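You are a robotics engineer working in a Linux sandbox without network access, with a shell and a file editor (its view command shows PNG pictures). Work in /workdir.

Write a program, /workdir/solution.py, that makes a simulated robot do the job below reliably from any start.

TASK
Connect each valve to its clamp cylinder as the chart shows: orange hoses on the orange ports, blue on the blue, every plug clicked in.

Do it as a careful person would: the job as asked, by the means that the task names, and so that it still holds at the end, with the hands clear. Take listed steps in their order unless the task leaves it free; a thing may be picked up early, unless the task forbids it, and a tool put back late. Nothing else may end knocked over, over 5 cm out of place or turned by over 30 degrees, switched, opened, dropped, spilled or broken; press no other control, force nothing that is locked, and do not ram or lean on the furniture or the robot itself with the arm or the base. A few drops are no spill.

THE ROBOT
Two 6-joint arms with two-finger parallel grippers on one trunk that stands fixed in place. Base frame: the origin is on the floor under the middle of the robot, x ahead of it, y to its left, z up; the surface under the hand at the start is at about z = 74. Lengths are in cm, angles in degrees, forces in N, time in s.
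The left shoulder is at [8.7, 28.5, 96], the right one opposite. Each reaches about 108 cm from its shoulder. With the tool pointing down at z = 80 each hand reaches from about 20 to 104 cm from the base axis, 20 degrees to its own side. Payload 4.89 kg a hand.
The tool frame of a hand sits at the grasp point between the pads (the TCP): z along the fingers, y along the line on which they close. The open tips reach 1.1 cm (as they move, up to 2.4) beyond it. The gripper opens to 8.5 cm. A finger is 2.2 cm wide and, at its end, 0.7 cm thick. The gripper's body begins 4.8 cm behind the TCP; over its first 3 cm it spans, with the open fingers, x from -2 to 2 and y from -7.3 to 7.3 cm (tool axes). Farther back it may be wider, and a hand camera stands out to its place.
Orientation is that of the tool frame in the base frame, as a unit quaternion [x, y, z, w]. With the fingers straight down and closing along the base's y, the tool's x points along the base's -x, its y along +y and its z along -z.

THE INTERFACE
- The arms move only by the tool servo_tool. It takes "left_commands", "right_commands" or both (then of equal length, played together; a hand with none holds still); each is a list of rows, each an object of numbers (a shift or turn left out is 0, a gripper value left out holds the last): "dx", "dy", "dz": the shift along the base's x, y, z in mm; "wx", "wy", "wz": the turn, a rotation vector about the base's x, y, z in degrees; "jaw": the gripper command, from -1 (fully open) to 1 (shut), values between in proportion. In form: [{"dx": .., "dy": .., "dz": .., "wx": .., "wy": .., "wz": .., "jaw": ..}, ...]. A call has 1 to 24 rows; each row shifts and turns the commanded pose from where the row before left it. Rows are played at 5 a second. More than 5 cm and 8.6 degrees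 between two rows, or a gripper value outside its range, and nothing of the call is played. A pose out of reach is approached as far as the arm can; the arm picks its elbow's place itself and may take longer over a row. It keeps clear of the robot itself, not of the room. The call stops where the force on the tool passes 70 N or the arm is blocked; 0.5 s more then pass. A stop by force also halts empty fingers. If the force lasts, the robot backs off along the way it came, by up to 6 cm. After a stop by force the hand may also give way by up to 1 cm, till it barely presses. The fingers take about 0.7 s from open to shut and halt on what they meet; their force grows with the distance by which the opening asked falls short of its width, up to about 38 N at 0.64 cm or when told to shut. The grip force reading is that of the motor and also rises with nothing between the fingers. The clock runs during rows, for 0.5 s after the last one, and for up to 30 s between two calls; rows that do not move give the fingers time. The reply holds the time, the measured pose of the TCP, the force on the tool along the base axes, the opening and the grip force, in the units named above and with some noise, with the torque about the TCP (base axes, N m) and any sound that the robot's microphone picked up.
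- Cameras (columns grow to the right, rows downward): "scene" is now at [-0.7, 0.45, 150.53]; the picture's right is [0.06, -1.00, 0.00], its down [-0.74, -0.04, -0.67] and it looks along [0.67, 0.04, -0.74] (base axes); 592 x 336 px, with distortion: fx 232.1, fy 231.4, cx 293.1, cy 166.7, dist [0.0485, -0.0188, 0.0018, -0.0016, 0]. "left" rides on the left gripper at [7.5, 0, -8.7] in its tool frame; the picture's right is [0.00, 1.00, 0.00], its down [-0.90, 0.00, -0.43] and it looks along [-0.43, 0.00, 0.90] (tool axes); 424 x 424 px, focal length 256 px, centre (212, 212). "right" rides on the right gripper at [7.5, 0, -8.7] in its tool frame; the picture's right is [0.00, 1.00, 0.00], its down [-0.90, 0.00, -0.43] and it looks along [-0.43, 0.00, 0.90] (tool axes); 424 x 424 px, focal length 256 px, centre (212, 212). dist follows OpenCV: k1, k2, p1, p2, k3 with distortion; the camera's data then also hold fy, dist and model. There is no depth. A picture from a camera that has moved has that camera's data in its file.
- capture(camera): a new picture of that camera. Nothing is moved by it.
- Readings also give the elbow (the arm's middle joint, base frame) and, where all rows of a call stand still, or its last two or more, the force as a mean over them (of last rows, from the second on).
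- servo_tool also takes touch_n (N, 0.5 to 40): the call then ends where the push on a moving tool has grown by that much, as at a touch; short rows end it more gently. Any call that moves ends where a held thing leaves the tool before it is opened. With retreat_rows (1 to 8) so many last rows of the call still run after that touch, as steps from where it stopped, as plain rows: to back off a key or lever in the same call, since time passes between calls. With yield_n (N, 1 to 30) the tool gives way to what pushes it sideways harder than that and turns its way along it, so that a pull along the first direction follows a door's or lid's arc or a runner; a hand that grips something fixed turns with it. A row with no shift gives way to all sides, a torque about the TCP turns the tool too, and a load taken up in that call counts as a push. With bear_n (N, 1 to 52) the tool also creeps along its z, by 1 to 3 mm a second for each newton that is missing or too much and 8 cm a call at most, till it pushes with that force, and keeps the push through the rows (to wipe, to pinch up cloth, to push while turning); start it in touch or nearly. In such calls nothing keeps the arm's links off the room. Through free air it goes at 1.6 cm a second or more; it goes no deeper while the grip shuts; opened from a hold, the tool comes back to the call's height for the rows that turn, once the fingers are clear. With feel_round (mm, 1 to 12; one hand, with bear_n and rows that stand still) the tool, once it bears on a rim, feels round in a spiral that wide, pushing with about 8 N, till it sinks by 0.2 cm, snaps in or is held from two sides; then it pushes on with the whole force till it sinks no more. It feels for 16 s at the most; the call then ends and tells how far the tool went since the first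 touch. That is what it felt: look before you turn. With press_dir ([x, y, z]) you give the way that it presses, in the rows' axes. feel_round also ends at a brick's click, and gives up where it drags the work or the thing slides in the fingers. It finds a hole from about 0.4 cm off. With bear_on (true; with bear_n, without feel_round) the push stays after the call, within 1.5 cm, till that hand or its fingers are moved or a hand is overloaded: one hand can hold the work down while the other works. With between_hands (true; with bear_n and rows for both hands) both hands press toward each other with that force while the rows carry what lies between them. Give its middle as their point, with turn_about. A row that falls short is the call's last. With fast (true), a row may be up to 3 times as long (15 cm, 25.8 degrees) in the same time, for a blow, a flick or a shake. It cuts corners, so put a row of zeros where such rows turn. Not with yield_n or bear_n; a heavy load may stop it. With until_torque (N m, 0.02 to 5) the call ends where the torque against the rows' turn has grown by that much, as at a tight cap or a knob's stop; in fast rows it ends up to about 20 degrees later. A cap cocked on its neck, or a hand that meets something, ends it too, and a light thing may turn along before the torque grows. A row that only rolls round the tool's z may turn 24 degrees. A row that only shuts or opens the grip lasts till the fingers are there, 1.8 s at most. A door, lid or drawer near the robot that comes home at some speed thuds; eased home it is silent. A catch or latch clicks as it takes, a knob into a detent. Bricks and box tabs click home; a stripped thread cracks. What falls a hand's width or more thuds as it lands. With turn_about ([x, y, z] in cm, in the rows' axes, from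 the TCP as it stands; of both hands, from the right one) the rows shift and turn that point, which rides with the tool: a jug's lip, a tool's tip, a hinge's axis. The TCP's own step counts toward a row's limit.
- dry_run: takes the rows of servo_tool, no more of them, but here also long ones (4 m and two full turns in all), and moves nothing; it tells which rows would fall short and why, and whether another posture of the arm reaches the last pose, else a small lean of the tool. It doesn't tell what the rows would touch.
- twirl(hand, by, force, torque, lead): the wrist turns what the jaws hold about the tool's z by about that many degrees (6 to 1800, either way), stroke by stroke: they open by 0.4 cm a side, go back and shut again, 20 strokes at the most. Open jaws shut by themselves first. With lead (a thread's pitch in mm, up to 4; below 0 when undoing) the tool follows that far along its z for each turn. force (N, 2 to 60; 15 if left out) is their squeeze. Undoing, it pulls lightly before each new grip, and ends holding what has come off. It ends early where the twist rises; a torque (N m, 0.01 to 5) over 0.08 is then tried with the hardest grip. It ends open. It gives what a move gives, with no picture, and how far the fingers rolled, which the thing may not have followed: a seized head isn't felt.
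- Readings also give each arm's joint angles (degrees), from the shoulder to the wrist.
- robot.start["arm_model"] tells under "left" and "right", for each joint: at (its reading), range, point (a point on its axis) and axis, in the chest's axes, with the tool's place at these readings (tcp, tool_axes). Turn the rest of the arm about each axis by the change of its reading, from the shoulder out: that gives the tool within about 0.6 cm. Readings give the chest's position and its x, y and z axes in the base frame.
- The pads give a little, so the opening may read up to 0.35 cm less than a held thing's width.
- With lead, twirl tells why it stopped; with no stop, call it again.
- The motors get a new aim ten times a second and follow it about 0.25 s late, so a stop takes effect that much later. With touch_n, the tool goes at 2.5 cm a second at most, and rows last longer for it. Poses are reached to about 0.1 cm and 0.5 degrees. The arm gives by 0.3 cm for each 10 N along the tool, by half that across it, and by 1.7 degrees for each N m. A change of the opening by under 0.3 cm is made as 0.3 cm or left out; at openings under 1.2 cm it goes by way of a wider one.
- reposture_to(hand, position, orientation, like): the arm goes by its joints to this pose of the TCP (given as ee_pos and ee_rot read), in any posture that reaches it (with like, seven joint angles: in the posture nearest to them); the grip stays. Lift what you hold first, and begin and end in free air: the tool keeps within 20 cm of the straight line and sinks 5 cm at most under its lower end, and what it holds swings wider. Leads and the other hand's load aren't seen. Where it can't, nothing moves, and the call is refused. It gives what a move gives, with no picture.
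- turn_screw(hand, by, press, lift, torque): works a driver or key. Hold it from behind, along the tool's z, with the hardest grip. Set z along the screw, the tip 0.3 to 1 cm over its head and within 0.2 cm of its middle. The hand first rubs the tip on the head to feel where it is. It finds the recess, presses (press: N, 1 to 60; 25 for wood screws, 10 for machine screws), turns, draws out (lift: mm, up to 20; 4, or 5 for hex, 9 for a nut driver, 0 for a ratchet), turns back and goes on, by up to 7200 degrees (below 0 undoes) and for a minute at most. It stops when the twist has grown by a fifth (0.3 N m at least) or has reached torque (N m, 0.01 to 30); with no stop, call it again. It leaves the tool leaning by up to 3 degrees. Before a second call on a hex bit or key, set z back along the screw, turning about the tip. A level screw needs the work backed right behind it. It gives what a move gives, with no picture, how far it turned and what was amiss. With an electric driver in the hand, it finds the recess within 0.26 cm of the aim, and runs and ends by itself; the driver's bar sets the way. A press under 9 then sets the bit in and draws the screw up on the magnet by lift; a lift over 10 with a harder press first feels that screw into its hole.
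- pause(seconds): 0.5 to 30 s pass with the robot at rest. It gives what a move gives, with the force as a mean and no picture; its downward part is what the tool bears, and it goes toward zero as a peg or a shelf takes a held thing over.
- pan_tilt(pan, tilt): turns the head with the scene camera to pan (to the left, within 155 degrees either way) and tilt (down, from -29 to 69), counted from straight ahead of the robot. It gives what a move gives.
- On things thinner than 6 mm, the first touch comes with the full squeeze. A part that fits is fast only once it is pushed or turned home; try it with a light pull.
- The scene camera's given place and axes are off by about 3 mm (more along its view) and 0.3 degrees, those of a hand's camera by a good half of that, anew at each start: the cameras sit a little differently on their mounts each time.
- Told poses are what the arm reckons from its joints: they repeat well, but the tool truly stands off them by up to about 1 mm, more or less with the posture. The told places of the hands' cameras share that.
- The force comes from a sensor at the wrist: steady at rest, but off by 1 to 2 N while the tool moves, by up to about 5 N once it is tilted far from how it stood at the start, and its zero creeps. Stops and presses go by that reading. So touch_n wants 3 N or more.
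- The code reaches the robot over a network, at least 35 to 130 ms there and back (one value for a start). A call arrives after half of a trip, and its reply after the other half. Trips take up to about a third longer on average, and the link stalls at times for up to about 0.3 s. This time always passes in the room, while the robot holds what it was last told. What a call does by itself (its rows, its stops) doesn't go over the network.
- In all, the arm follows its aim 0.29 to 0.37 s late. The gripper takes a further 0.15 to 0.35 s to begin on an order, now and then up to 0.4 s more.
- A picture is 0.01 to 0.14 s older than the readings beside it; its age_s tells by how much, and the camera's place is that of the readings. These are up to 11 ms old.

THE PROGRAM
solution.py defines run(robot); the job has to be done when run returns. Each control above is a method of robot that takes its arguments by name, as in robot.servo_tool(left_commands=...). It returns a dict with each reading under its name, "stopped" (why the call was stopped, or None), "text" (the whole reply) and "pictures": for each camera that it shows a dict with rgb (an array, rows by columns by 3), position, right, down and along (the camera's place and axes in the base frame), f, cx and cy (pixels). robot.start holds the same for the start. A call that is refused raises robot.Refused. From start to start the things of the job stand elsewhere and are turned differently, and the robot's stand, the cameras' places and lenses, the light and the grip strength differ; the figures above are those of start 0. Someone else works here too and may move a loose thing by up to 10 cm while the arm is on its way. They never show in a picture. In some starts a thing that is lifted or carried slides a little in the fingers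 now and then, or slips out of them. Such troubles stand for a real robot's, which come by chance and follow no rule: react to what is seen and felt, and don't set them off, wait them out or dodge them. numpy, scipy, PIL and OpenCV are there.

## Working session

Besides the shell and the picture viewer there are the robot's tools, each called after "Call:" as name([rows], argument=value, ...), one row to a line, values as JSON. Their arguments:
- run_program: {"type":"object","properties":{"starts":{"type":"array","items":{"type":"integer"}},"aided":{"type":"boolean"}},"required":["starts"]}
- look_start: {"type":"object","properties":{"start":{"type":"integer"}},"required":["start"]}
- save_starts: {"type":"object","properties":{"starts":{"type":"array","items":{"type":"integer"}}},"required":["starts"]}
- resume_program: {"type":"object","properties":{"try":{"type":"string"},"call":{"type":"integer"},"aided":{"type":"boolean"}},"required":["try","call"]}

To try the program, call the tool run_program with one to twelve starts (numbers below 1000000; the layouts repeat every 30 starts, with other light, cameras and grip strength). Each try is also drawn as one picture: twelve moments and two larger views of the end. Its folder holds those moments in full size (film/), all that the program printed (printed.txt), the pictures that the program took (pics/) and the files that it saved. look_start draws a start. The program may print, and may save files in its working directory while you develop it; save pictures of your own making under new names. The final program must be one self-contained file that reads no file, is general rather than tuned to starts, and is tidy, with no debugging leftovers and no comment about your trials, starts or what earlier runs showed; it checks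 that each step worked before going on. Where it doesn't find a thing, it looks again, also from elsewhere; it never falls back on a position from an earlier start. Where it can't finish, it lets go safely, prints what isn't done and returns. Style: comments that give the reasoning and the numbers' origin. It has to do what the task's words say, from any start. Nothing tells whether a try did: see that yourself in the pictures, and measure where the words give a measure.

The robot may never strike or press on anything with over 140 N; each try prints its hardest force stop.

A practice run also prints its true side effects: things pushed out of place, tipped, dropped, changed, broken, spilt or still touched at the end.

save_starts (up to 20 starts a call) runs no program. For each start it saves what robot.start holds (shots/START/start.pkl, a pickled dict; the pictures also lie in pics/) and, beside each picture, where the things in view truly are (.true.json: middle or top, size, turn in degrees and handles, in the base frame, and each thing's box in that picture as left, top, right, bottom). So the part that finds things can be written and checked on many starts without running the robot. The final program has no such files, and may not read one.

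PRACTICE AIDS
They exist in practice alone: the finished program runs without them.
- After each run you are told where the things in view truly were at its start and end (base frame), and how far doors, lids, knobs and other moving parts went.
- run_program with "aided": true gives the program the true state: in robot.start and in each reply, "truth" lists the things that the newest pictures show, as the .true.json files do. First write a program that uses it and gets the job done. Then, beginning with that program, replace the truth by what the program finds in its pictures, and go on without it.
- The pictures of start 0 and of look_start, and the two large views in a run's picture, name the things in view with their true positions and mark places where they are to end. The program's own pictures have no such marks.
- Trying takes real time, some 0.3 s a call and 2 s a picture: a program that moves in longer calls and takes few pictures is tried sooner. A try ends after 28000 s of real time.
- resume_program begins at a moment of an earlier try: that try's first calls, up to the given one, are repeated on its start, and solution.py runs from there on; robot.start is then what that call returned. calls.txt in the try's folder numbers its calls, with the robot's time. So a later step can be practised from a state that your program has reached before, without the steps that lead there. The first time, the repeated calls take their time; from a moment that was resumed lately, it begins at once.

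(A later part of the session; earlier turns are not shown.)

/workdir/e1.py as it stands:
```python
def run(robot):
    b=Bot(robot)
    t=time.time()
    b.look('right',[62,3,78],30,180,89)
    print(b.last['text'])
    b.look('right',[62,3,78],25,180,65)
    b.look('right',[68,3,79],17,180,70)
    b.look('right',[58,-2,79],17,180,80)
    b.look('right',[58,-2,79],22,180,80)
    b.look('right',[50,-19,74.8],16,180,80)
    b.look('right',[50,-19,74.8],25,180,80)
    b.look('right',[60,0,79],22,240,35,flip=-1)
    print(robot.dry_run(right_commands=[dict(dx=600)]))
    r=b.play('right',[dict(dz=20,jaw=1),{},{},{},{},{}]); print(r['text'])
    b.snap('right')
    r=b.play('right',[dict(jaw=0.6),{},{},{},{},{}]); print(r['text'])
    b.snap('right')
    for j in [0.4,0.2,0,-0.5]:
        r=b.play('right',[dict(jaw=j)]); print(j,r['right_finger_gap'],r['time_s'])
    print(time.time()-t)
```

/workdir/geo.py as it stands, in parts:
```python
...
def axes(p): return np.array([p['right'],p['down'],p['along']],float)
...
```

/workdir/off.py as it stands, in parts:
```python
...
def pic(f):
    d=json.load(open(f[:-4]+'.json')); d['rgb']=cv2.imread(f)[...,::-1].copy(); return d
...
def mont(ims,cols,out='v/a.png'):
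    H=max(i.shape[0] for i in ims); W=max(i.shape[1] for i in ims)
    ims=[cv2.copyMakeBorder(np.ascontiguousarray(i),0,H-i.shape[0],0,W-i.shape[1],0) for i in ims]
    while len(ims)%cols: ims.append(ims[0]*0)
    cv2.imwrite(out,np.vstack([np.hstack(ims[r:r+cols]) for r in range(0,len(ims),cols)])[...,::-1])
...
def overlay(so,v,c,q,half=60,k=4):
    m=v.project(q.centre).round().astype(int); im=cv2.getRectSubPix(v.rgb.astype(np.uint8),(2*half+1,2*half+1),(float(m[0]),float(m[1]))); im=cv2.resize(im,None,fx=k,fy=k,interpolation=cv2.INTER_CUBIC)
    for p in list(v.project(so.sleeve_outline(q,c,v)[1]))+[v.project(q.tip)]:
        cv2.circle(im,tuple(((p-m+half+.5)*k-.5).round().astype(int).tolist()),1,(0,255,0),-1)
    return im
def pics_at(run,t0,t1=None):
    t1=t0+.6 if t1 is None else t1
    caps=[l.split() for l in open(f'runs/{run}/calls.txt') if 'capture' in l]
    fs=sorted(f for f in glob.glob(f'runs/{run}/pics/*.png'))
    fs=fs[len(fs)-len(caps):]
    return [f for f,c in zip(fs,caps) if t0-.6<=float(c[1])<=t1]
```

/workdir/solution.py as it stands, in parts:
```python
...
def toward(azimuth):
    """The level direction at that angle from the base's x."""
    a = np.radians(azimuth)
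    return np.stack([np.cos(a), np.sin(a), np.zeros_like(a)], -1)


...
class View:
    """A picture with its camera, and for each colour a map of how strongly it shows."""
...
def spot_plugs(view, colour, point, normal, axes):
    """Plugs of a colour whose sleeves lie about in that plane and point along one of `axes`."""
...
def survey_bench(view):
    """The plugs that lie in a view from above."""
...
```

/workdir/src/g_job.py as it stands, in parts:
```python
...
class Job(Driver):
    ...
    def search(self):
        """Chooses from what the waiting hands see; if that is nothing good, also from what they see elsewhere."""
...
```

View /workdir/v/a.png

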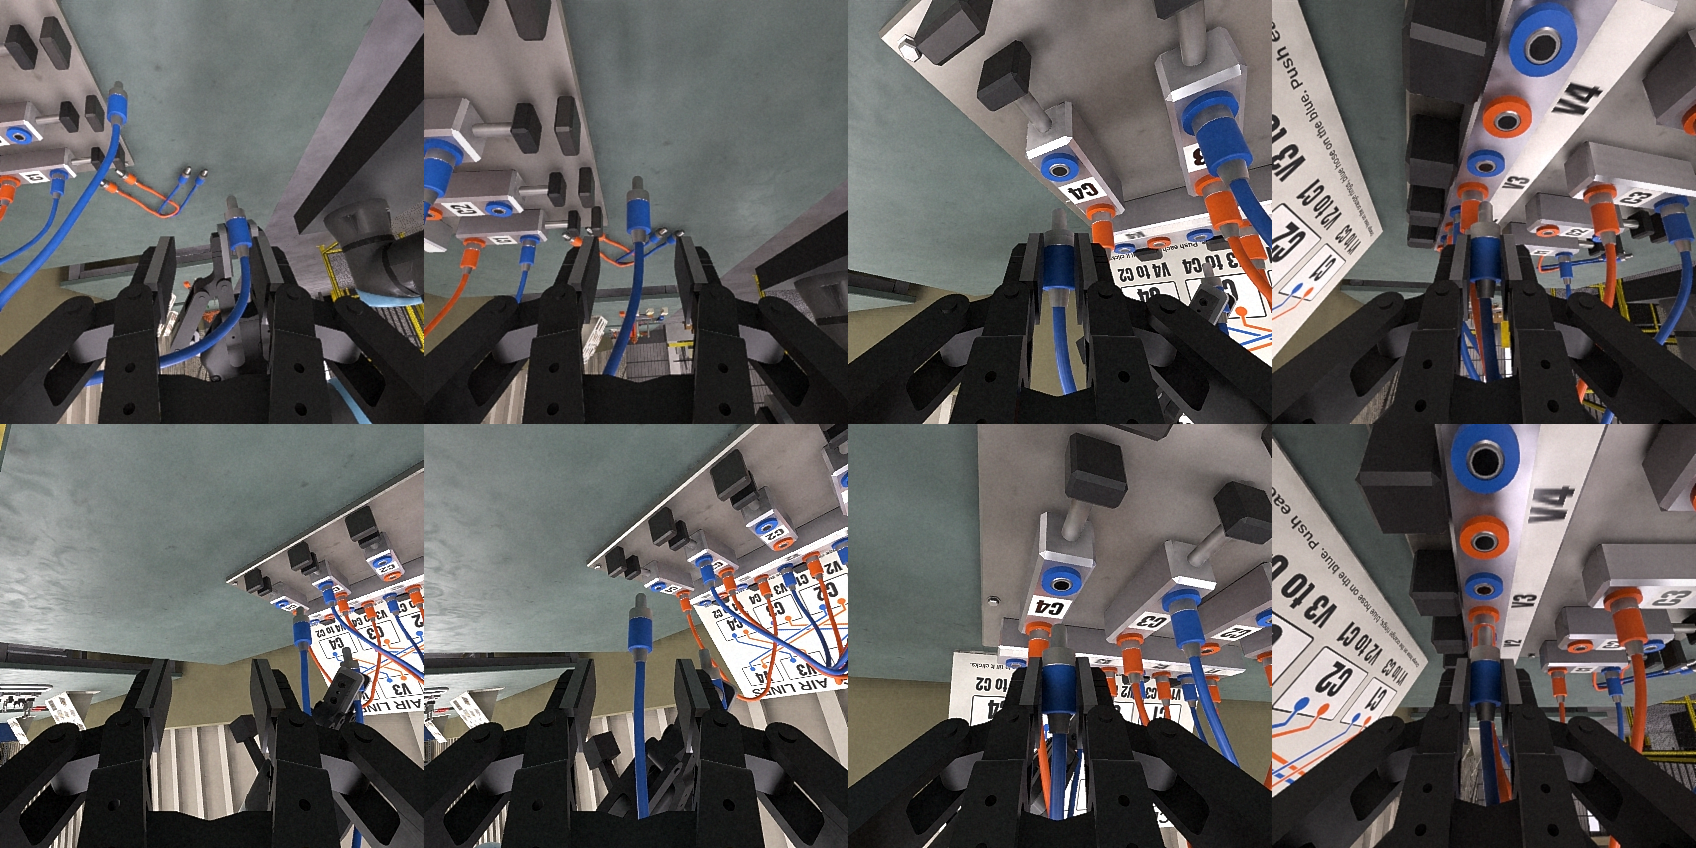

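```bash
cd /workdir && grep -h -E "hover|SEAT|did not click" runs/025_start22/log.txt | sed "s/  */ /g" | cut -c1-170 | sed -n 17,40p; echo; grep -h -E "hover|SEAT|did not click|plug_in [lr]" runs/025_start9/log.txt | sed "s/  */ /g" | cut -c1-170; cat e1.py | grep -n -A3 dry_run
```

```text
 425.9 hover left F [-1.4 1.2 2.1] true(out,y,along)=[ 0.07 -0.02 -0.17]
 425.9 hover right F [-0.1 0.3 2.4] true(out,y,along)=[ 0.06 -0.02 0.09]
 434.3 SEAT right slant36 [-0.15 0.04 -1.32]
 453.2 SEAT left slant40 [-0.22 -0.12 -1.39]
 519.7 hover left F [-1.4 0.7 2.3] true(out,y,along)=[-5.78 3.36 3.8 ]
 519.7 hover right F [-0.9 0.1 2.8] true(out,y,along)=[-3.6 -0.91 3.86]
 623.6 TROUBLE in plug_in : the plug did not click in
 659.1 hover left F [0.5 0.4 2.4] true(out,y,along)=[-6.45 -1.6 3.8 ]
 659.1 hover right F [-0.2 -0.4 3.3] true(out,y,along)=[-3.66 -0.1 3.91]
 759.2 TROUBLE in plug_in : the plug did not click in
 845.6 hover left F [-2.6 1. 2.8] true(out,y,along)=[-4.65 4.82 3.85]
 845.6 hover right F [-1.5 -0.2 3.5] true(out,y,along)=[-3.58 -0.91 3.89]
 854.3 SEAT left slant40 [-0.01 -0.15 -1.32]
 862.0 SEAT right slant40 [ 0.06 -0.01 -1.42]
 986.5 hover left F [-2.7 0.3 3.7] true(out,y,along)=[-0.05 -0.01 -0.23]
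 986.5 hover right F [-0.4 0.3 3.8] true(out,y,along)=[-0.01 0.01 -0.15]
 995.3 SEAT left slant36 [-0.03 -0.02 -1.44]
1003.8 SEAT right slant40 [-0.03 -0. -1.47]

 86.9 hover left F [ 1.3 -1. 1.9] true(out,y,along)=[ 0.21 0.01 -0.02]
 86.9 hover right F [ 1.2 2.1 -0.8] true(out,y,along)=[ 0.03 -0.08 0.23]
 86.9 plug_in right (2,225,0) port off [-0.13 0.05 0. ]
 149.6 TROUBLE in plug_in : the plug did not click in
 180.9 hover left F [ 1.2 -1.2 1.5] true(out,y,along)=[ 0.15 0.05 -0.02]
 180.9 hover right F [1. 1.3 0.7] true(out,y,along)=[ 0.04 -0.07 0.03]
 180.9 plug_in right (2,270,0) port off [-0.09 0.03 0.08]
 186.4 SEAT right slant40 [-0.06 0.01 -1.3 ]
 186.4 plug_in left (8,135,0) port off [ 0.05 -0.06 -0.03]
 194.6 SEAT left slant40 [-0.01 -0.02 -1.38]
 259.5 hover left F [ 0.8 -2. 1.9] true(out,y,along)=[-3.14 5.69 3.88]
 259.5 hover right F [ 0.3 2.5 -0.8] true(out,y,along)=[-2.59 2.58 3.78]
 259.5 plug_in right (3,225,0) port off [-0.14 0.09 -0.01]
 265.3 SEAT right slant36 [-0.12 0.08 -1.38]
 265.3 plug_in left (9,120,0) port off [ 0.05 -0.03 -0.03]
 273.1 SEAT left slant40 [-0.11 0.02 -1.4 ]
 336.3 hover left F [ 0. -3.2 1.8] true(out,y,along)=[0.13 0.04 0.01]
 336.3 hover right F [ 0.9 2.4 -0.4] true(out,y,along)=[ 0. -0.03 0.04]
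 336.3 plug_in left (1,105,4) port off [-0. -0. -0.01]
 358.9 SEAT left slant36 [-0.14 0.02 -1.41]
 358.9 plug_in right (13,225,0) port off [-0.09 0.07 0.03]
 363.9 SEAT right slant40 [-0.17 0.01 -1.3 ]
 426.2 hover left F [ 0.4 -2. 1.9] true(out,y,along)=[-3.13 -1.89 3.88]
 426.2 hover right F [0.8 2. 0.2] true(out,y,along)=[1.72 6.34 3.96]
 426.2 plug_in left (0,120,0) port off [ 0.01 -0.04 -0.04]
 431.8 SEAT left slant36 [-0.03 -0.02 -1.37]
 431.8 plug_in right (12,255,0) port off [-0.11 0.08 0.05]
 436.9 SEAT right slant40 [-0.06 0.04 -1.34]
 501.5 hover left F [1.6 0.4 1.6] true(out,y,along)=[ 0.08 -0.03 -0.02]
 501.5 hover right F [0.3 1.5 1.1] true(out,y,along)=[ 0.01 -0.02 0.05]
 501.5 plug_in left (14,165,0) port off [ 0.04 -0.06 -0.09]
 548.8 TROUBLE in plug_in : the plug did not click in
 581.4 hover left F [0.9 3. 0.8] true(out,y,along)=[ 0.17 0.04 -0.08]
 581.4 hover right F [1. 1.2 0.9] true(out,y,along)=[ 0.06 -0.02 0.07]
 581.4 plug_in left (14,195,4) port off [ 0.08 -0. -0.05]
 590.2 SEAT left slant40 [-0.1 -0.02 -1.41]
 590.2 plug_in right (4,285,0) port off [-0.07 0.04 0.03]
 598.7 SEAT right slant40 [-0.06 0. -1.32]
 665.9 hover left F [1.3 0.6 1.2] true(out,y,along)=[-5.64 3.28 3.83]
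 665.9 hover right F [1.1 1.2 1.1] true(out,y,along)=[-3.53 -0.9 3.93]
 665.9 plug_in left (15,150,0) port off [ 0.01 -0.05 -0.02]
 674.6 SEAT left slant36 [-0.09 -0.02 -1.42]
 674.6 plug_in right (5,285,4) port off [-0.08 0.05 0.03]
 682.9 SEAT right slant40 [-0.08 0.02 -1.33]
 753.5 hover left F [0.8 2. 1. ] true(out,y,along)=[0.04 0.01 0.03]
 753.5 hover right F [1.8 1.7 1. ] true(out,y,along)=[-0.03 -0.04 0.11]
 753.5 plug_in right (6,270,0) port off [-0.1 -0.01 -0. ]
 850.4 TROUBLE in plug_in : the plug did not click in
 885.1 hover left F [0.7 1.9 1.3] true(out,y,along)=[ 0.08 -0.01 0.04]
 885.1 hover right F [0.9 2.3 0.2] true(out,y,along)=[ 0.03 -0.09 0.11]
 885.1 plug_in right (6,240,4) port off [-0.12 0.02 -0.04]
 894.2 SEAT right slant40 [-0.15 0.02 -1.29]
 894.2 plug_in left (10,180,4) port off [ 0.14 -0.01 -0.12]
 902.5 SEAT left slant40 [ 0.01 -0.04 -1.22]
 963.9 hover left F [1.2 1.1 1.2] true(out,y,along)=[ 0.07 0.01 -0.02]
 963.9 hover right F [0.4 3. 0.3] true(out,y,along)=[-0.05 -0. 0.11]
 963.9 plug_in right (7,240,0) port off [-0.12 0.03 -0.07]
 972.8 SEAT right slant36 [-0.1 0.02 -1.32]
 972.8 plug_in left (11,180,0) port off [ 0.06 -0.01 -0.04]
 981.2 SEAT left slant40 [-0.05 -0.04 -1.38]
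13:    print(robot.dry_run(right_commands=[dict(dx=600)]))
14-    r=b.play('right',[dict(dz=20,jaw=1),{},{},{},{},{}]); print(r['text'])
15-    b.snap('right')
16-    r=b.play('right',[dict(jaw=0.6),{},{},{},{},{}]); print(r['text'])
```

```bash
cd /workdir && ./lf 025_start9 86 150 200; ./lf 025_start9 501 549 200; ./lf 025_start9 753 851 200; grep -r -h -A6 "dry" runs/00*/printed.txt | head -20; head -c 900 runs/001*/printed.txt
```

```text
 86.9 hover left F [ 1.3 -1. 1.9]
 86.9 hover right F [ 1.2 2.1 -0.8]
 86.9 plug_in right (2,225,0) port off [-0.13 0.05 0. ]
 91.4 right t19} | r11 touch | F [1.5 2.2 0. ] tip [-0.02 5.56 0.21]
 96.4 right t19} | r11 touch | F [0.6 3. 0.7] tip [-0.32 5.33 0.22]
 101.9 right t19} | r12 touch | F [1. 2. 0.5] tip [0.16 5.8 0.09]
 107.2 right t19} | r12 touch | F [1.3 2.2 0.1] tip [0.13 5.51 0.09]
 112.5 right t19} | r12 touch | F [1.3 1.7 0. ] tip [-0.22 5.79 0.05]
 118.3 right t19} | r14 touch | F [1.6 2.3 0.7] tip [-0.49 5.24 -0.48]
 122.2 right t30} | r16 touch | F [ 0.9 1.7 -0.7] tip [-0.12 5.52 -1.06]
 126.1 right wig | None | F [ 4.4 6.4 29.4] tip [ 0.25 5.87 -1.95]
 129.5 BLOCKED {'right': [0.1, 0.1, 1.0]} time_s: 129.5 left_ee_pos: [70.07, 22.71, 85.92] left_ee_rot: [0.361, 0.867, -0.13, 0.318] left_wrist_force: [1.0, -0.7, 2.2] left_torque: [0.21, 0.24, -0.01]
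 136.8 right t19} | None | F [-1.5 1. 14.5] tip [ 0.27 5.94 -1.92]
 140.9 right t30} | r13 touch | F [0.4 2.1 1. ] tip [ 0.31 5.94 -1.89]
 144.8 right wig | None | F [-7.8 -1.2 29.4] tip [ 0.29 5.96 -1.88]
 149.6 TROUBLE in plug_in : the plug did not click in
 149.6 recover 
 501.5 hover left F [1.6 0.4 1.6]
 501.5 hover right F [0.3 1.5 1.1]
 501.5 plug_in left (14,165,0) port off [ 0.04 -0.06 -0.09]
 505.8 left t19} | r10 touch | F [2.2 1.1 2.8] tip [ -9.02 -12.09 -0.04]
 511.0 left t19} | r11 touch | F [1.6 0.9 2.7] tip [ -9.26 -12. -0.02]
 516.5 left t19} | r13 touch | F [1.4 1.1 2.6] tip [ -8.76 -12.09 -0.74]
 519.3 left t30} | r11 touch | F [1.4 1.7 3.2] tip [ -8.77 -12.09 -0.77]
 523.2 left wig | None | F [-4. 7.6 28.9] tip [ -8.82 -12.06 -1.04]
 531.2 left t19} | r11 touch | F [1.5 1.1 2.8] tip [ -9.16 -12.31 -0.11]
 536.6 left t19} | r11 touch | F [1.4 0.4 2.4] tip [ -8.93 -11.85 -0.12]
 542.1 left t19} | r11 touch | F [1.1 0.6 2.8] tip [ -9.52 -11.96 -0.11]
 547.5 left t19} | r11 touch | F [1.4 0.4 2.5] tip [ -8.56 -12.18 -0.08]
 548.8 TROUBLE in plug_in : the plug did not click in
 548.8 recover 
 753.5 hover left F [0.8 2. 1. ]
 753.5 hover right F [1.8 1.7 1. ]
 753.5 plug_in right (6,270,0) port off [-0.1 -0.01 -0. ]
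 757.9 right t19} | r11 touch | F [1.5 2.8 2.6] tip [-0.06 -9.25 0.07]
 762.9 right t19} | r10 touch | F [1.3 3. 3.2] tip [-0.1 -9.53 0.08]
 769.1 right t19} | r15 touch | F [1.5 2.3 2.5] tip [-0.05 -8.94 -0.67]
 773.3 right t30} | r18 touch | F [3.1 4.5 0.6] tip [-0.08 -9.04 -2.02]
 777.2 right wig | None | F [-5.7 -0.9 29. ] tip [-0.06 -9.05 -2.03]
 780.8 BLOCKED {'right': [-0.0, -0.0, 3.0]} time_s: 780.8 left_ee_pos: [69.83, 13.98, 85.81] left_ee_rot: [0.0, 0.941, 0.004, 0.34] left_wrist_force: [1.1, 2.2, 1.3] left_torque: [-0.24, 0.28, -0.2] l
 782.2 right {} | r5: the force on the tool passed its limit at 70 N (the readings are from after the stop); the commanded pose is now the measured one | F [5.1 2.6 6.8] tip [-0.12 -9.05 -1.45]
 782.2 BLOCKED {'right': [0.1, -0.1, 2.4]} time_s: 782.2 left_ee_pos: [69.72, 13.97, 85.9] left_ee_rot: [0.0, 0.94, 0.004, 0.34] left_wrist_force: [0.4, 1.4, 1.1] left_torque: [-0.17, 0.2, -0.12] left
 789.5 right t19} | r17 touch | F [0.8 2.3 2.3] tip [ 0.15 -9.29 -0.98]
 792.3 right t30} | r11 touch | F [1. 2.7 4.6] tip [ 0.24 -9.33 -0.98]
 796.2 right wig | None | F [-3.4 1.6 31.4] tip [ 0.26 -9.25 -1. ]
 805.1 right t19} | r16 touch | F [1.5 2.8 2.5] tip [-0.27 -9.27 -0.99]
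 807.8 right t30} | r11 touch | F [1.1 1.7 4. ] tip [-0.22 -9.31 -1. ]
 811.7 right wig | None | F [-1.9 2.9 32.2] tip [-0.18 -9.27 -1.02]
 820.9 right t19} | r17 touch | F [1.8 2.9 2.4] tip [-0.08 -9.8 -0.99]
 823.7 right t30} | r11 touch | F [2. 3.9 4.3] tip [-0.07 -9.8 -0.99]
 827.6 right wig | None | F [-2.5 2.8 31.6] tip [-0.04 -9.75 -1.01]
 837.4 right t19} | r20 touch | F [ 0.6 -0.2 2.2] tip [-0.08 -8.99 -1.86]
 840.1 right t30} | r11 touch | F [-2.7 -0.9 4.6] tip [-0.08 -8.98 -1.87]
 844.0 right wig | None | F [-7.3 -3.8 30.3] tip [-0.07 -8.96 -2.02]
 847.6 BLOCKED {'right': [-0.1, -0.1, 3.0]} time_s: 847.6 left_ee_pos: [69.82, 13.98, 85.83] left_ee_rot: [0.0, 0.941, 0.004, 0.339] left_wrist_force: [0.8, 1.9, 1.3] left_torque: [-0.24, 0.23, -0.17]
 850.4 BLOCKED {'right': [0.1, -0.2, -2.5]} time_s: 850.4 left_ee_pos: [69.71, 13.99, 85.92] left_ee_rot: [0.0, 0.94, 0.004, 0.34] left_wrist_force: [0.3, 2.6, 1.5] left_torque: [-0.3, 0.21, -0.24] le
 850.4 TROUBLE in plug_in : the plug did not click in
 850.4 recover head: cannot open 'runs/001*/printed.txt' for reading: No such file or directory
```

```bash
cd /workdir && ./lf 025_start22 1130 1410 200 | grep -E "Pick|TROUBLE"; python3 - <<'E'
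from off import *
fs=pics_at('025_start22',878,889)[:4]+pics_at('025_start22',1019,1020)[:1]+pics_at('025_start22',1063,1071)[-2:]+pics_at('025_start22',1124,1133)[-2:]
fs=[f for f in fs if 'left' in f]
print(fs)
mont([pic(f)['rgb'] for f in fs],4)
E
```

```text
1132.0 TROUBLE in take : the plug is not where it should be
1185.0 -> Pick(19.8,Loose(Plug[62.61 33. 74.81][ 0.83 -0.56 0.02],1,side1,w0,x0),left,Grasp(9.4,slant-70,[ 1.13 -0. 1.6 ],2.1))
1193.7 TROUBLE in take : the plug is not where it should be
1249.9 -> Pick(50.6,Loose(Plug[61.54 33.42 74.82][-1. 0.09 0.01],1,side-1,w1,x0),left,Grasp(37.9,slant42,[-0.5 0. 1.97],2.1))
1256.5 TROUBLE in take : the plug is not where it should be
1310.2 -> Pick(37.0,Loose(Plug[61.24 30.65 74.8 ][ 0.46 0.89 -0.01],1,side1,w1,x0),left,Grasp(26.5,slant42,[-0.5 0. 1.97],3.2))
1321.2 TROUBLE in take : the plug is not where it should be
1380.2 -> Pick(16.3,Loose(Plug[61.18 30.63 74.8 ][ 0.52 0.85 -0.01],1,side1,w0,x0),left,Grasp(0.0,slant36,[-0.57 0. 1.89],3.2))
1391.8 TROUBLE in take : the plug is not where it should be
['runs/025_start22/pics/459_left.png', 'runs/025_start22/pics/462_left.png', 'runs/025_start22/pics/464_left.png', 'runs/025_start22/pics/523_left.png', 'runs/025_start22/pics/557_left.png', 'runs/025_start22/pics/559_left.png', 'runs/025_start22/pics/605_left.png', 'runs/025_start22/pics/607_left.png']
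```

View /workdir/v/a.png

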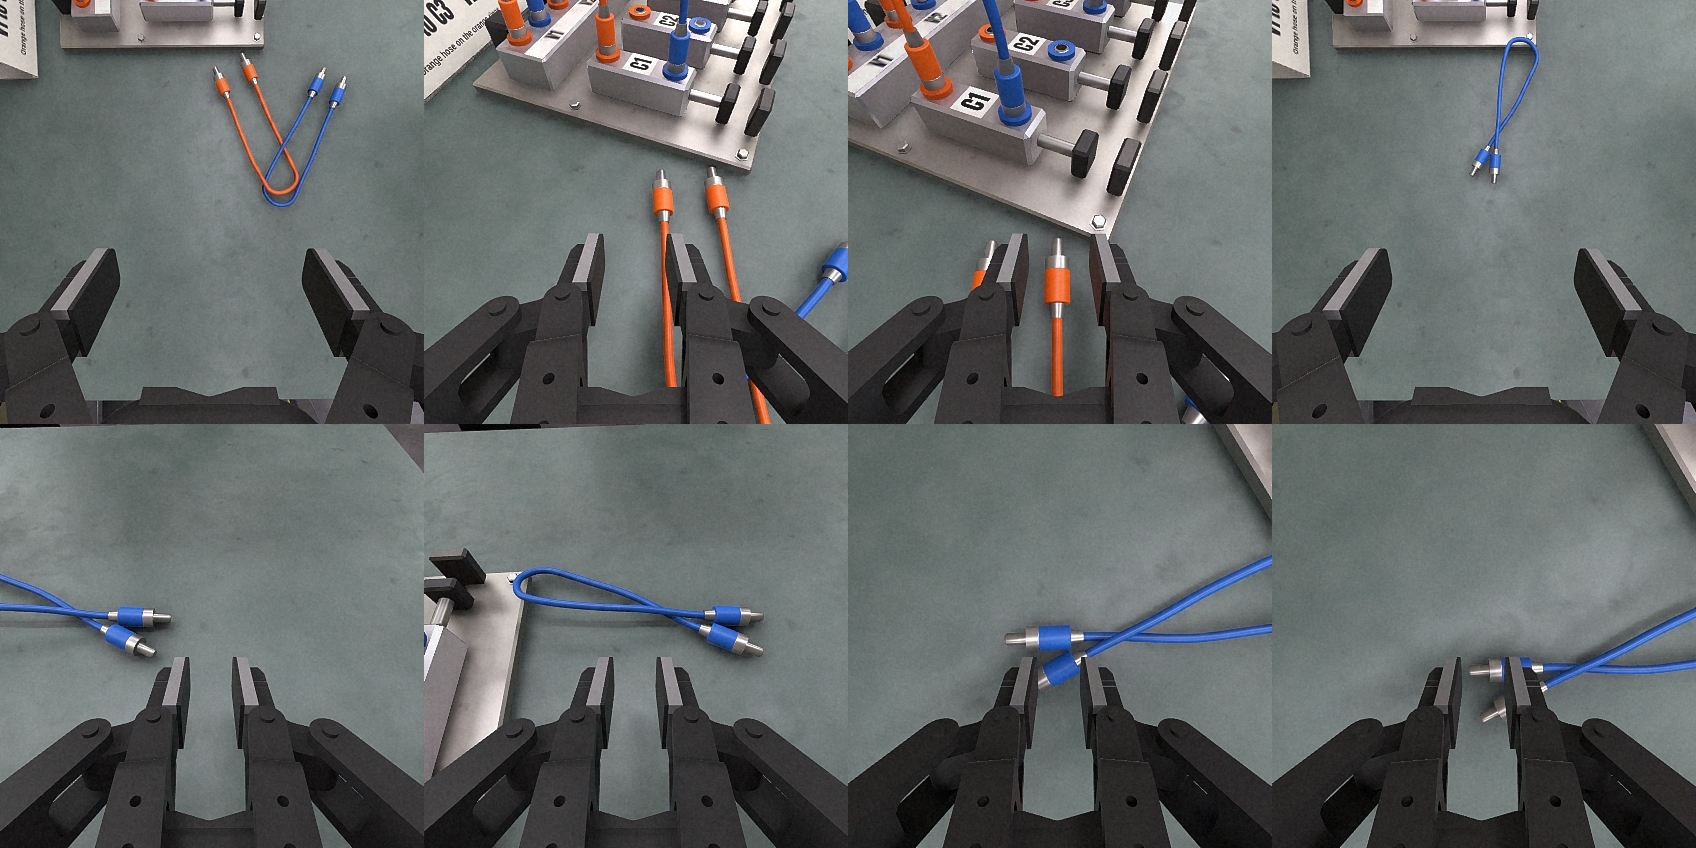

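```bash
cd /workdir && cat > t21.py <<'E'
from off import *
import solution as so
fs=[f for f in pics_at('025_start22',1019,1064) if 'left' in f]+[f for f in pics_at('025_start22',1300,1392) if 'left' in f]
ims=[]
for f in fs:
    v=so.View(pic(f))
    if v.axes[2][2]>-0.95: continue
    L=so.survey_bench(v)
    G=so.spot_plugs(v,1,(so.TABLE+.8)*so.UP,so.UP,so.toward(np.arange(0,360,5.)))
    print(f,v.position)
    for g in G: print('   spot',g.centre,g.axis)
    for l in L:
        print('   fit',l.plug.centre,l.plug.axis,l.colour); ims.append(overlay(so,v,l.colour,l.plug,40,4))
mont(ims[:15],5)
E
python3 t21.py
```

```text
runs/025_start22/pics/523_left.png [ 62.9   40.88 113.03]
   spot [60.55 28.32 74.8 ] [0. 1. 0.]
   spot [61.16 30.12 74.8 ] [-0.64 -0.77  0.  ]
   spot [63.02 32.66 74.8 ] [ 0.82 -0.57  0.  ]
   spot [61.17 33.32 74.8 ] [-1.    0.09  0.  ]
   fit [62.67 32.89 74.81] [ 0.84 -0.54  0.02] 1
   fit [61.58 33.31 74.82] [-1.    0.06  0.01] 1
runs/025_start22/pics/526_left.png [ 41.82  17.86 113.03]
   spot [68.52 -8.39 74.8 ] [ 0.91 -0.42  0.  ]
   spot [66.57 -6.5  74.8 ] [-0.77  0.64  0.  ]
   spot [68.16 10.68 74.8 ] [-0.97  0.26  0.  ]
runs/025_start22/pics/532_left.png [ 79.96  40.75 113.01]
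   spot [59.81 27.5  74.8 ] [0.64 0.77 0.  ]
runs/025_start22/pics/538_left.png [ 43.89  45.01 113.05]
   spot [61.17 28.64 74.8 ] [0.64 0.77 0.  ]
   spot [61.71 30.6  74.8 ] [ 0.34 -0.94  0.  ]
   spot [62.5  32.97 74.8 ] [0.34 0.94 0.  ]
runs/025_start22/pics/545_left.png [ 62.95  55.87 113.05]
   spot [60.54 28.1  74.8 ] [0. 1. 0.]
   spot [61.29 30.04 74.8 ] [ 0.26 -0.97  0.  ]
   spot [62.89 32.18 74.8 ] [0.64 0.77 0.  ]
   spot [61.17 32.7  74.8 ] [-0.09  1.    0.  ]
   fit [63.14 32.45 74.78] [ 0.54  0.84 -0.01] 1
   fit [61.18 33.25 74.76] [ 0.06  1.   -0.01] 1
runs/025_start22/pics/551_left.png [ 62.94  27.8  113.05]
   spot [83.24 -3.32 74.8 ] [ 0.26 -0.97  0.  ]
   spot [70.84 -3.77 74.8 ] [ 0.42 -0.91  0.  ]
   spot [70.62 -3.32 74.8 ] [ 0.42 -0.91  0.  ]
   spot [70.4  -2.94 74.8 ] [ 0.42 -0.91  0.  ]
   spot [83.04  5.7  74.8 ] [-0.64  0.77  0.  ]
   spot [64.45  9.29 74.8 ] [-0.17  0.98  0.  ]
   spot [60.61 28.46 74.8 ] [0.64 0.77 0.  ]
   spot [61.22 30.25 74.8 ] [0.57 0.82 0.  ]
   spot [63.18 33.03 74.8 ] [ 0.87 -0.5   0.  ]
   spot [61.25 33.85 74.8 ] [-0.97  0.26  0.  ]
   fit [64.22  9.17 74.81] [-0.32  0.95  0.  ] 1
   fit [62.83 33.21 74.82] [ 0.87 -0.5   0.01] 1
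   fit [61.66 33.76 74.81] [-0.99  0.12  0.01] 1
runs/025_start22/pics/727_left.png [ 63.    27.74 113.03]
   spot [83.06 -3.09 74.8 ] [ 0.57 -0.82  0.  ]
   spot [70.62 -3.48 74.8 ] [ 0.57 -0.82  0.  ]
   spot [70.28 -2.85 74.8 ] [ 0.42 -0.91  0.  ]
   spot [69.83 -2.11 74.8 ] [ 0.64 -0.77  0.  ]
   spot [83.01  5.69 74.8 ] [-0.64  0.77  0.  ]
   spot [64.31  9.2  74.8 ] [-0.17  0.98  0.  ]
   spot [60.61 28.57 74.8 ] [0.64 0.77 0.  ]
   spot [61.25 30.32 74.8 ] [0.26 0.97 0.  ]
   spot [63.12 33.01 74.8 ] [ 0.87 -0.5   0.  ]
   spot [61.21 33.78 74.8 ] [0. 1. 0.]
   fit [72.37  9.2  74.81] [-0.2   0.98  0.  ] 0
   fit [64.16  9.16 74.8 ] [-0.29  0.96  0.  ] 1
   fit [61.29 30.69 74.8 ] [ 0.45  0.89 -0.01] 1
   fit [62.81 33.19 74.82] [ 0.86 -0.5   0.  ] 1
   fit [61.18 33.74 74.79] [ 0.06  1.   -0.01] 1
runs/025_start22/pics/743_left.png [ 62.9   40.87 113.06]
   spot [60.59 28.26 74.8 ] [0.71 0.71 0.  ]
   spot [61.17 30.14 74.8 ] [-0.71 -0.71  0.  ]
   spot [63.02 32.65 74.8 ] [ 0.82 -0.57  0.  ]
   spot [61.2  33.35 74.8 ] [-0.98  0.17  0.  ]
   fit [62.69 32.9  74.81] [ 0.84 -0.54  0.02] 1
   fit [61.61 33.33 74.82] [-1.    0.06  0.01] 1
runs/025_start22/pics/746_left.png [ 41.98  17.9  113.03]
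   spot [68.52 -8.41 74.8 ] [ 0.87 -0.5   0.  ]
   spot [66.63 -6.51 74.8 ] [-0.87  0.5   0.  ]
   spot [68.21 10.66 74.8 ] [-0.94  0.34  0.  ]
runs/025_start22/pics/752_left.png [ 79.96  40.93 113.07]
   spot [59.8  27.48 74.8 ] [0.64 0.77 0.  ]
   spot [60.82 29.98 74.8 ] [0.42 0.91 0.  ]
   spot [61.78 32.96 74.8 ] [0.26 0.97 0.  ]
runs/025_start22/pics/758_left.png [ 43.9   44.92 113.07]
   spot [61.1 28.6 74.8] [-0.09  1.    0.  ]
   spot [61.79 30.65 74.8 ] [ 0.34 -0.94  0.  ]
   spot [62.53 32.96 74.8 ] [0.34 0.94 0.  ]
runs/025_start22/pics/765_left.png [ 62.9   55.88 113.03]
   spot [60.54 28.15 74.8 ] [0. 1. 0.]
   spot [60.69 28.45 74.8 ] [0. 1. 0.]
   spot [61.28 29.94 74.8 ] [ 0.26 -0.97  0.  ]
   spot [62.85 32.23 74.8 ] [0.57 0.82 0.  ]
   spot [61.2  32.72 74.8 ] [0. 1. 0.]
   fit [63.14 32.49 74.78] [ 0.54  0.84 -0.01] 1
runs/025_start22/pics/771_left.png [ 62.87  27.79 113.08]
   spot [83.24 -3.35 74.8 ] [ 0.26 -0.97  0.  ]
   spot [70.64 -3.47 74.8 ] [ 0.42 -0.91  0.  ]
   spot [70.28 -2.83 74.8 ] [ 0.42 -0.91  0.  ]
   spot [70.13 -2.53 74.8 ] [ 0.42 -0.91  0.  ]
   spot [83.01  5.67 74.8 ] [-0.64  0.77  0.  ]
   spot [64.35  9.21 74.8 ] [-0.17  0.98  0.  ]
   spot [60.59 28.43 74.8 ] [0.64 0.77 0.  ]
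   spot [61.19 30.23 74.8 ] [0.57 0.82 0.  ]
   spot [63.13 32.97 74.8 ] [ 0.87 -0.5   0.  ]
   spot [61.21 33.73 74.8 ] [-0.97  0.26  0.  ]
   fit [64.23  9.16 74.8 ] [-0.31  0.95  0.  ] 1
   fit [61.22 30.67 74.8 ] [ 0.53  0.85 -0.01] 1
   fit [62.79 33.15 74.82] [ 0.86 -0.51  0.  ] 1
   fit [61.62 33.73 74.81] [-0.99  0.12  0.  ] 1
```

View /workdir/v/a.png

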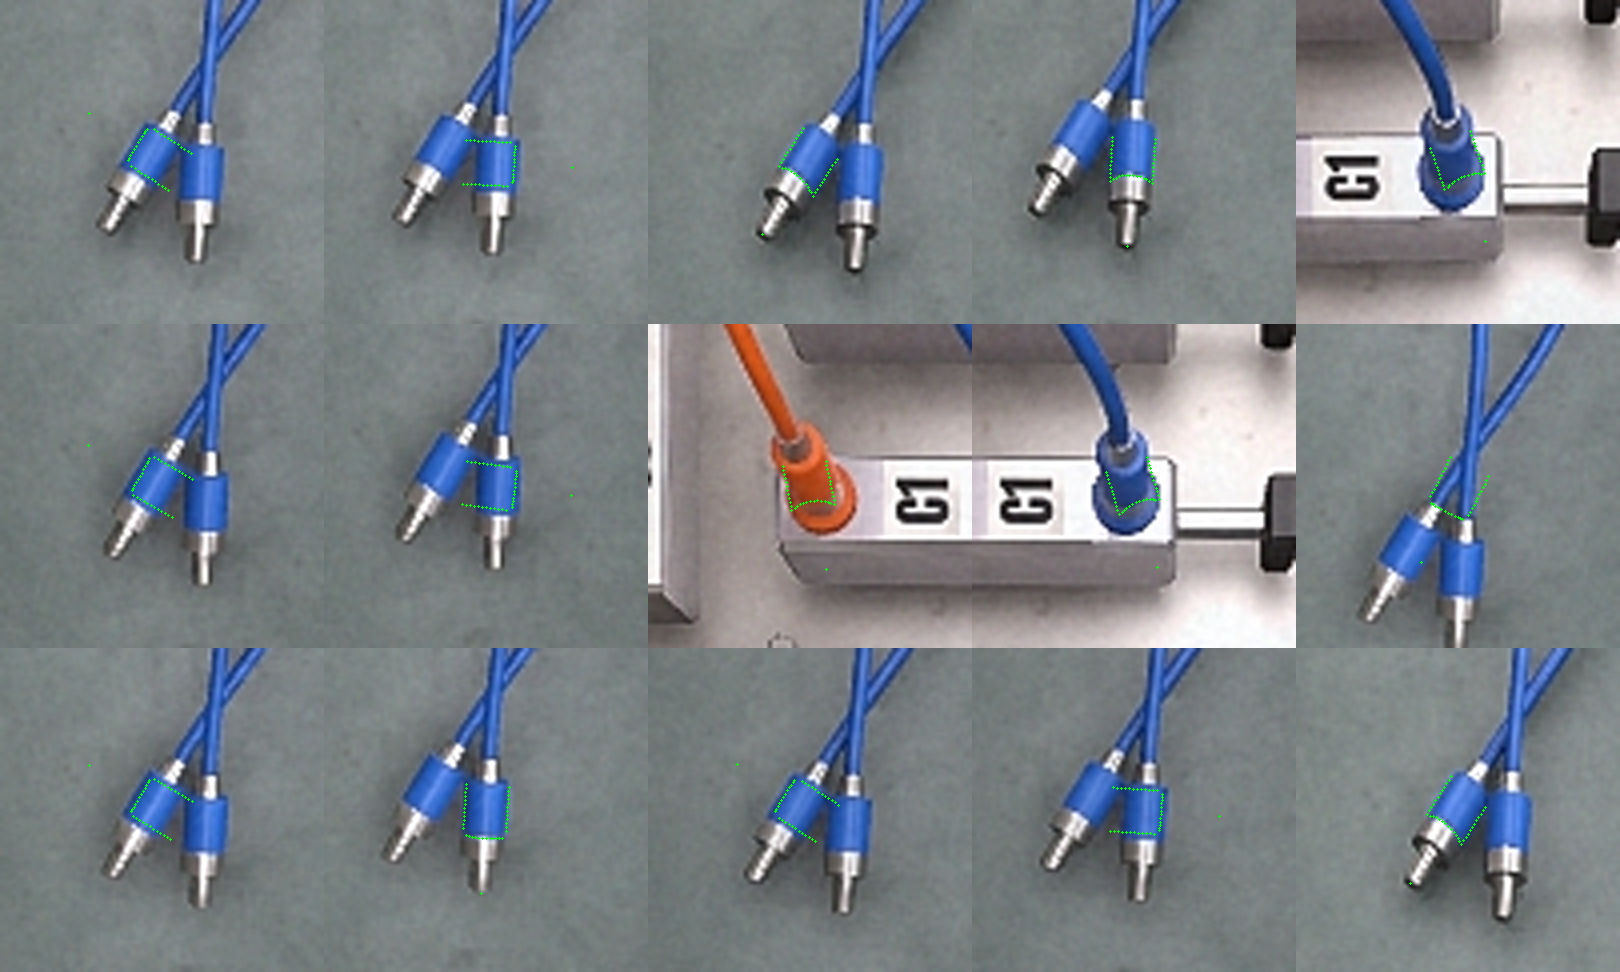

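```bash
cd /workdir && cat > t22.py <<'E'
import sys,glob,re,numpy as np,collections
cnt=collections.Counter()
for d in sorted(sum((glob.glob(f'runs/{p}*') for p in sys.argv[1:]),[])):
    out=[];cur=None
    for l in open(d+'/log.txt'):
        m=re.search(r'plug_in (left|right) \((\d+),(\d+),(\d+)\)',l)
        if m: cur=[m[1][0].upper()+m[2],'']; out.append(cur); continue
        if cur is None: continue
        if ' play ' in l and 'tip' in l:
            z=float(re.findall(r'-?\d+\.?\d*',l.split('tip')[1])[2])
            k='a' if "'touch_n': 19" in l else 'b' if "'touch_n': 30" in l else 'w' if 'bear_n' in l else '?'
            if k=='a' and z>-0.25: k='.'
            cur[1]+=k.upper() if 'snap' in l else k
        if 'SEAT' in l:
            v=re.findall(r'-?\d+\.\d*',l.split('[')[1]); cur.append('%s:%+.0f,%+.0f'%(re.search(r'slant(\d+)',l)[1],100*float(v[0]),100*float(v[1]))); cur=None
    print(d[5:],' '.join('%s[%s]%s'%(c[0],c[1],c[2] if len(c)>2 else 'FAIL') for c in out if c[1] not in('A','aB')))
    for c in out: cnt[c[1]]+=1
    for h in 'LR':
        v=np.array([[float(x) for x in c[2].split(':')[1].split(',')] for c in out if len(c)>2 and c[0][0]==h])
        if len(v): print('      ',h,'mean',v.mean(0).round(0),'sd',v.std(0).round(0),end='')
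    print()
print(cnt)
E
python3 t22.py 025
```

```text
025_start11 
       L mean [-8. -9.] sd [6. 2.]       R mean [-6.  4.] sd [4. 2.]
025_start12 L9[.abW]40:+2,-6
       L mean [-7. -2.] sd [5. 5.]       R mean [-6.  0.] sd [5. 3.]
025_start15 L8[..aB]40:-29,+5 L14[.aB]40:+18,-1 R6[.abW]40:+9,+8
       L mean [-5.  3.] sd [13.  3.]       R mean [2. 6.] sd [4. 2.]
025_start16 L0[..abW]36:-18,-11
       L mean [-8. -3.] sd [8. 5.]       R mean [-13.   6.] sd [4. 4.]
025_start2 L1[..aB]36:-27,-9 R13[.A]40:+30,-4 R5[..abW]36:-3,+3
       L mean [-7. -4.] sd [9. 3.]       R mean [ 1. -2.] sd [12.  3.]
025_start20 L14[a.aB]40:-27,-8 R6[..aB]36:-21,+6 L10[.abW]40:-4,+1
       L mean [-8. -5.] sd [9. 3.]       R mean [-8.  4.] sd [8. 3.]
025_start22 L0[..aB]40:-23,-5 L14[..aB]40:-22,-12 L15[abwaabwabwabwabwabw]FAIL L15[abwabwabwabwabwabwabw]FAIL
       L mean [-9. -7.] sd [9. 4.]       R mean [-4. -1.] sd [6. 3.]
025_start25 
       L mean [-4. -6.] sd [6. 3.]       R mean [-2. -2.] sd [4. 3.]
025_start27 L8[.aB]40:+5,-6 L1[..aB]36:-19,-9
       L mean [-6. -4.] sd [7. 5.]       R mean [-4.  6.] sd [8. 2.]
025_start29 R13[abW]40:-24,+7 L10[..aB]40:-19,-6
       L mean [-8. -4.] sd [7. 3.]       R mean [-10.   7.] sd [8. 2.]
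025_start7 L15[..aB]40:-23,-7
       L mean [-10.  -3.] sd [6. 3.]       R mean [-7.  2.] sd [9. 2.]
025_start9 R2[.....abwabw]FAIL L1[..abW]36:-14,+2 L14[..abw....]FAIL R6[..abw?abwabwabwabw]FAIL
       L mean [-6. -2.] sd [5. 2.]       R mean [-10.   2.] sd [4. 2.]
Counter({'aB': 124, 'A': 47, '..aB': 8, '.abW': 3, '..abW': 3, '.aB': 2, '.A': 1, 'a.aB': 1, 'abwaabwabwabwabwabw': 1, 'abwabwabwabwabwabwabw': 1, 'abW': 1, '.....abwabw': 1, '..abw....': 1, '..abw?abwabwabwabw': 1})
```

```bash
cd /workdir && python3 - <<'E'
from off import *
import solution as so
fs=['runs/025_start22/pics/%s.png'%n for n in ('281_left','352_left','353_right')]+pics_at('025_start22',845.6)[:1]
ims=[cv2.resize(pic(f)['rgb'][140:424,130:300],None,fx=2.6,fy=2.6,interpolation=cv2.INTER_CUBIC) for f in fs]
ims=[(255*(i/255.)**.6).astype(np.uint8) for i in ims]
mont(ims,4)
E
```

```text
(no output)
```

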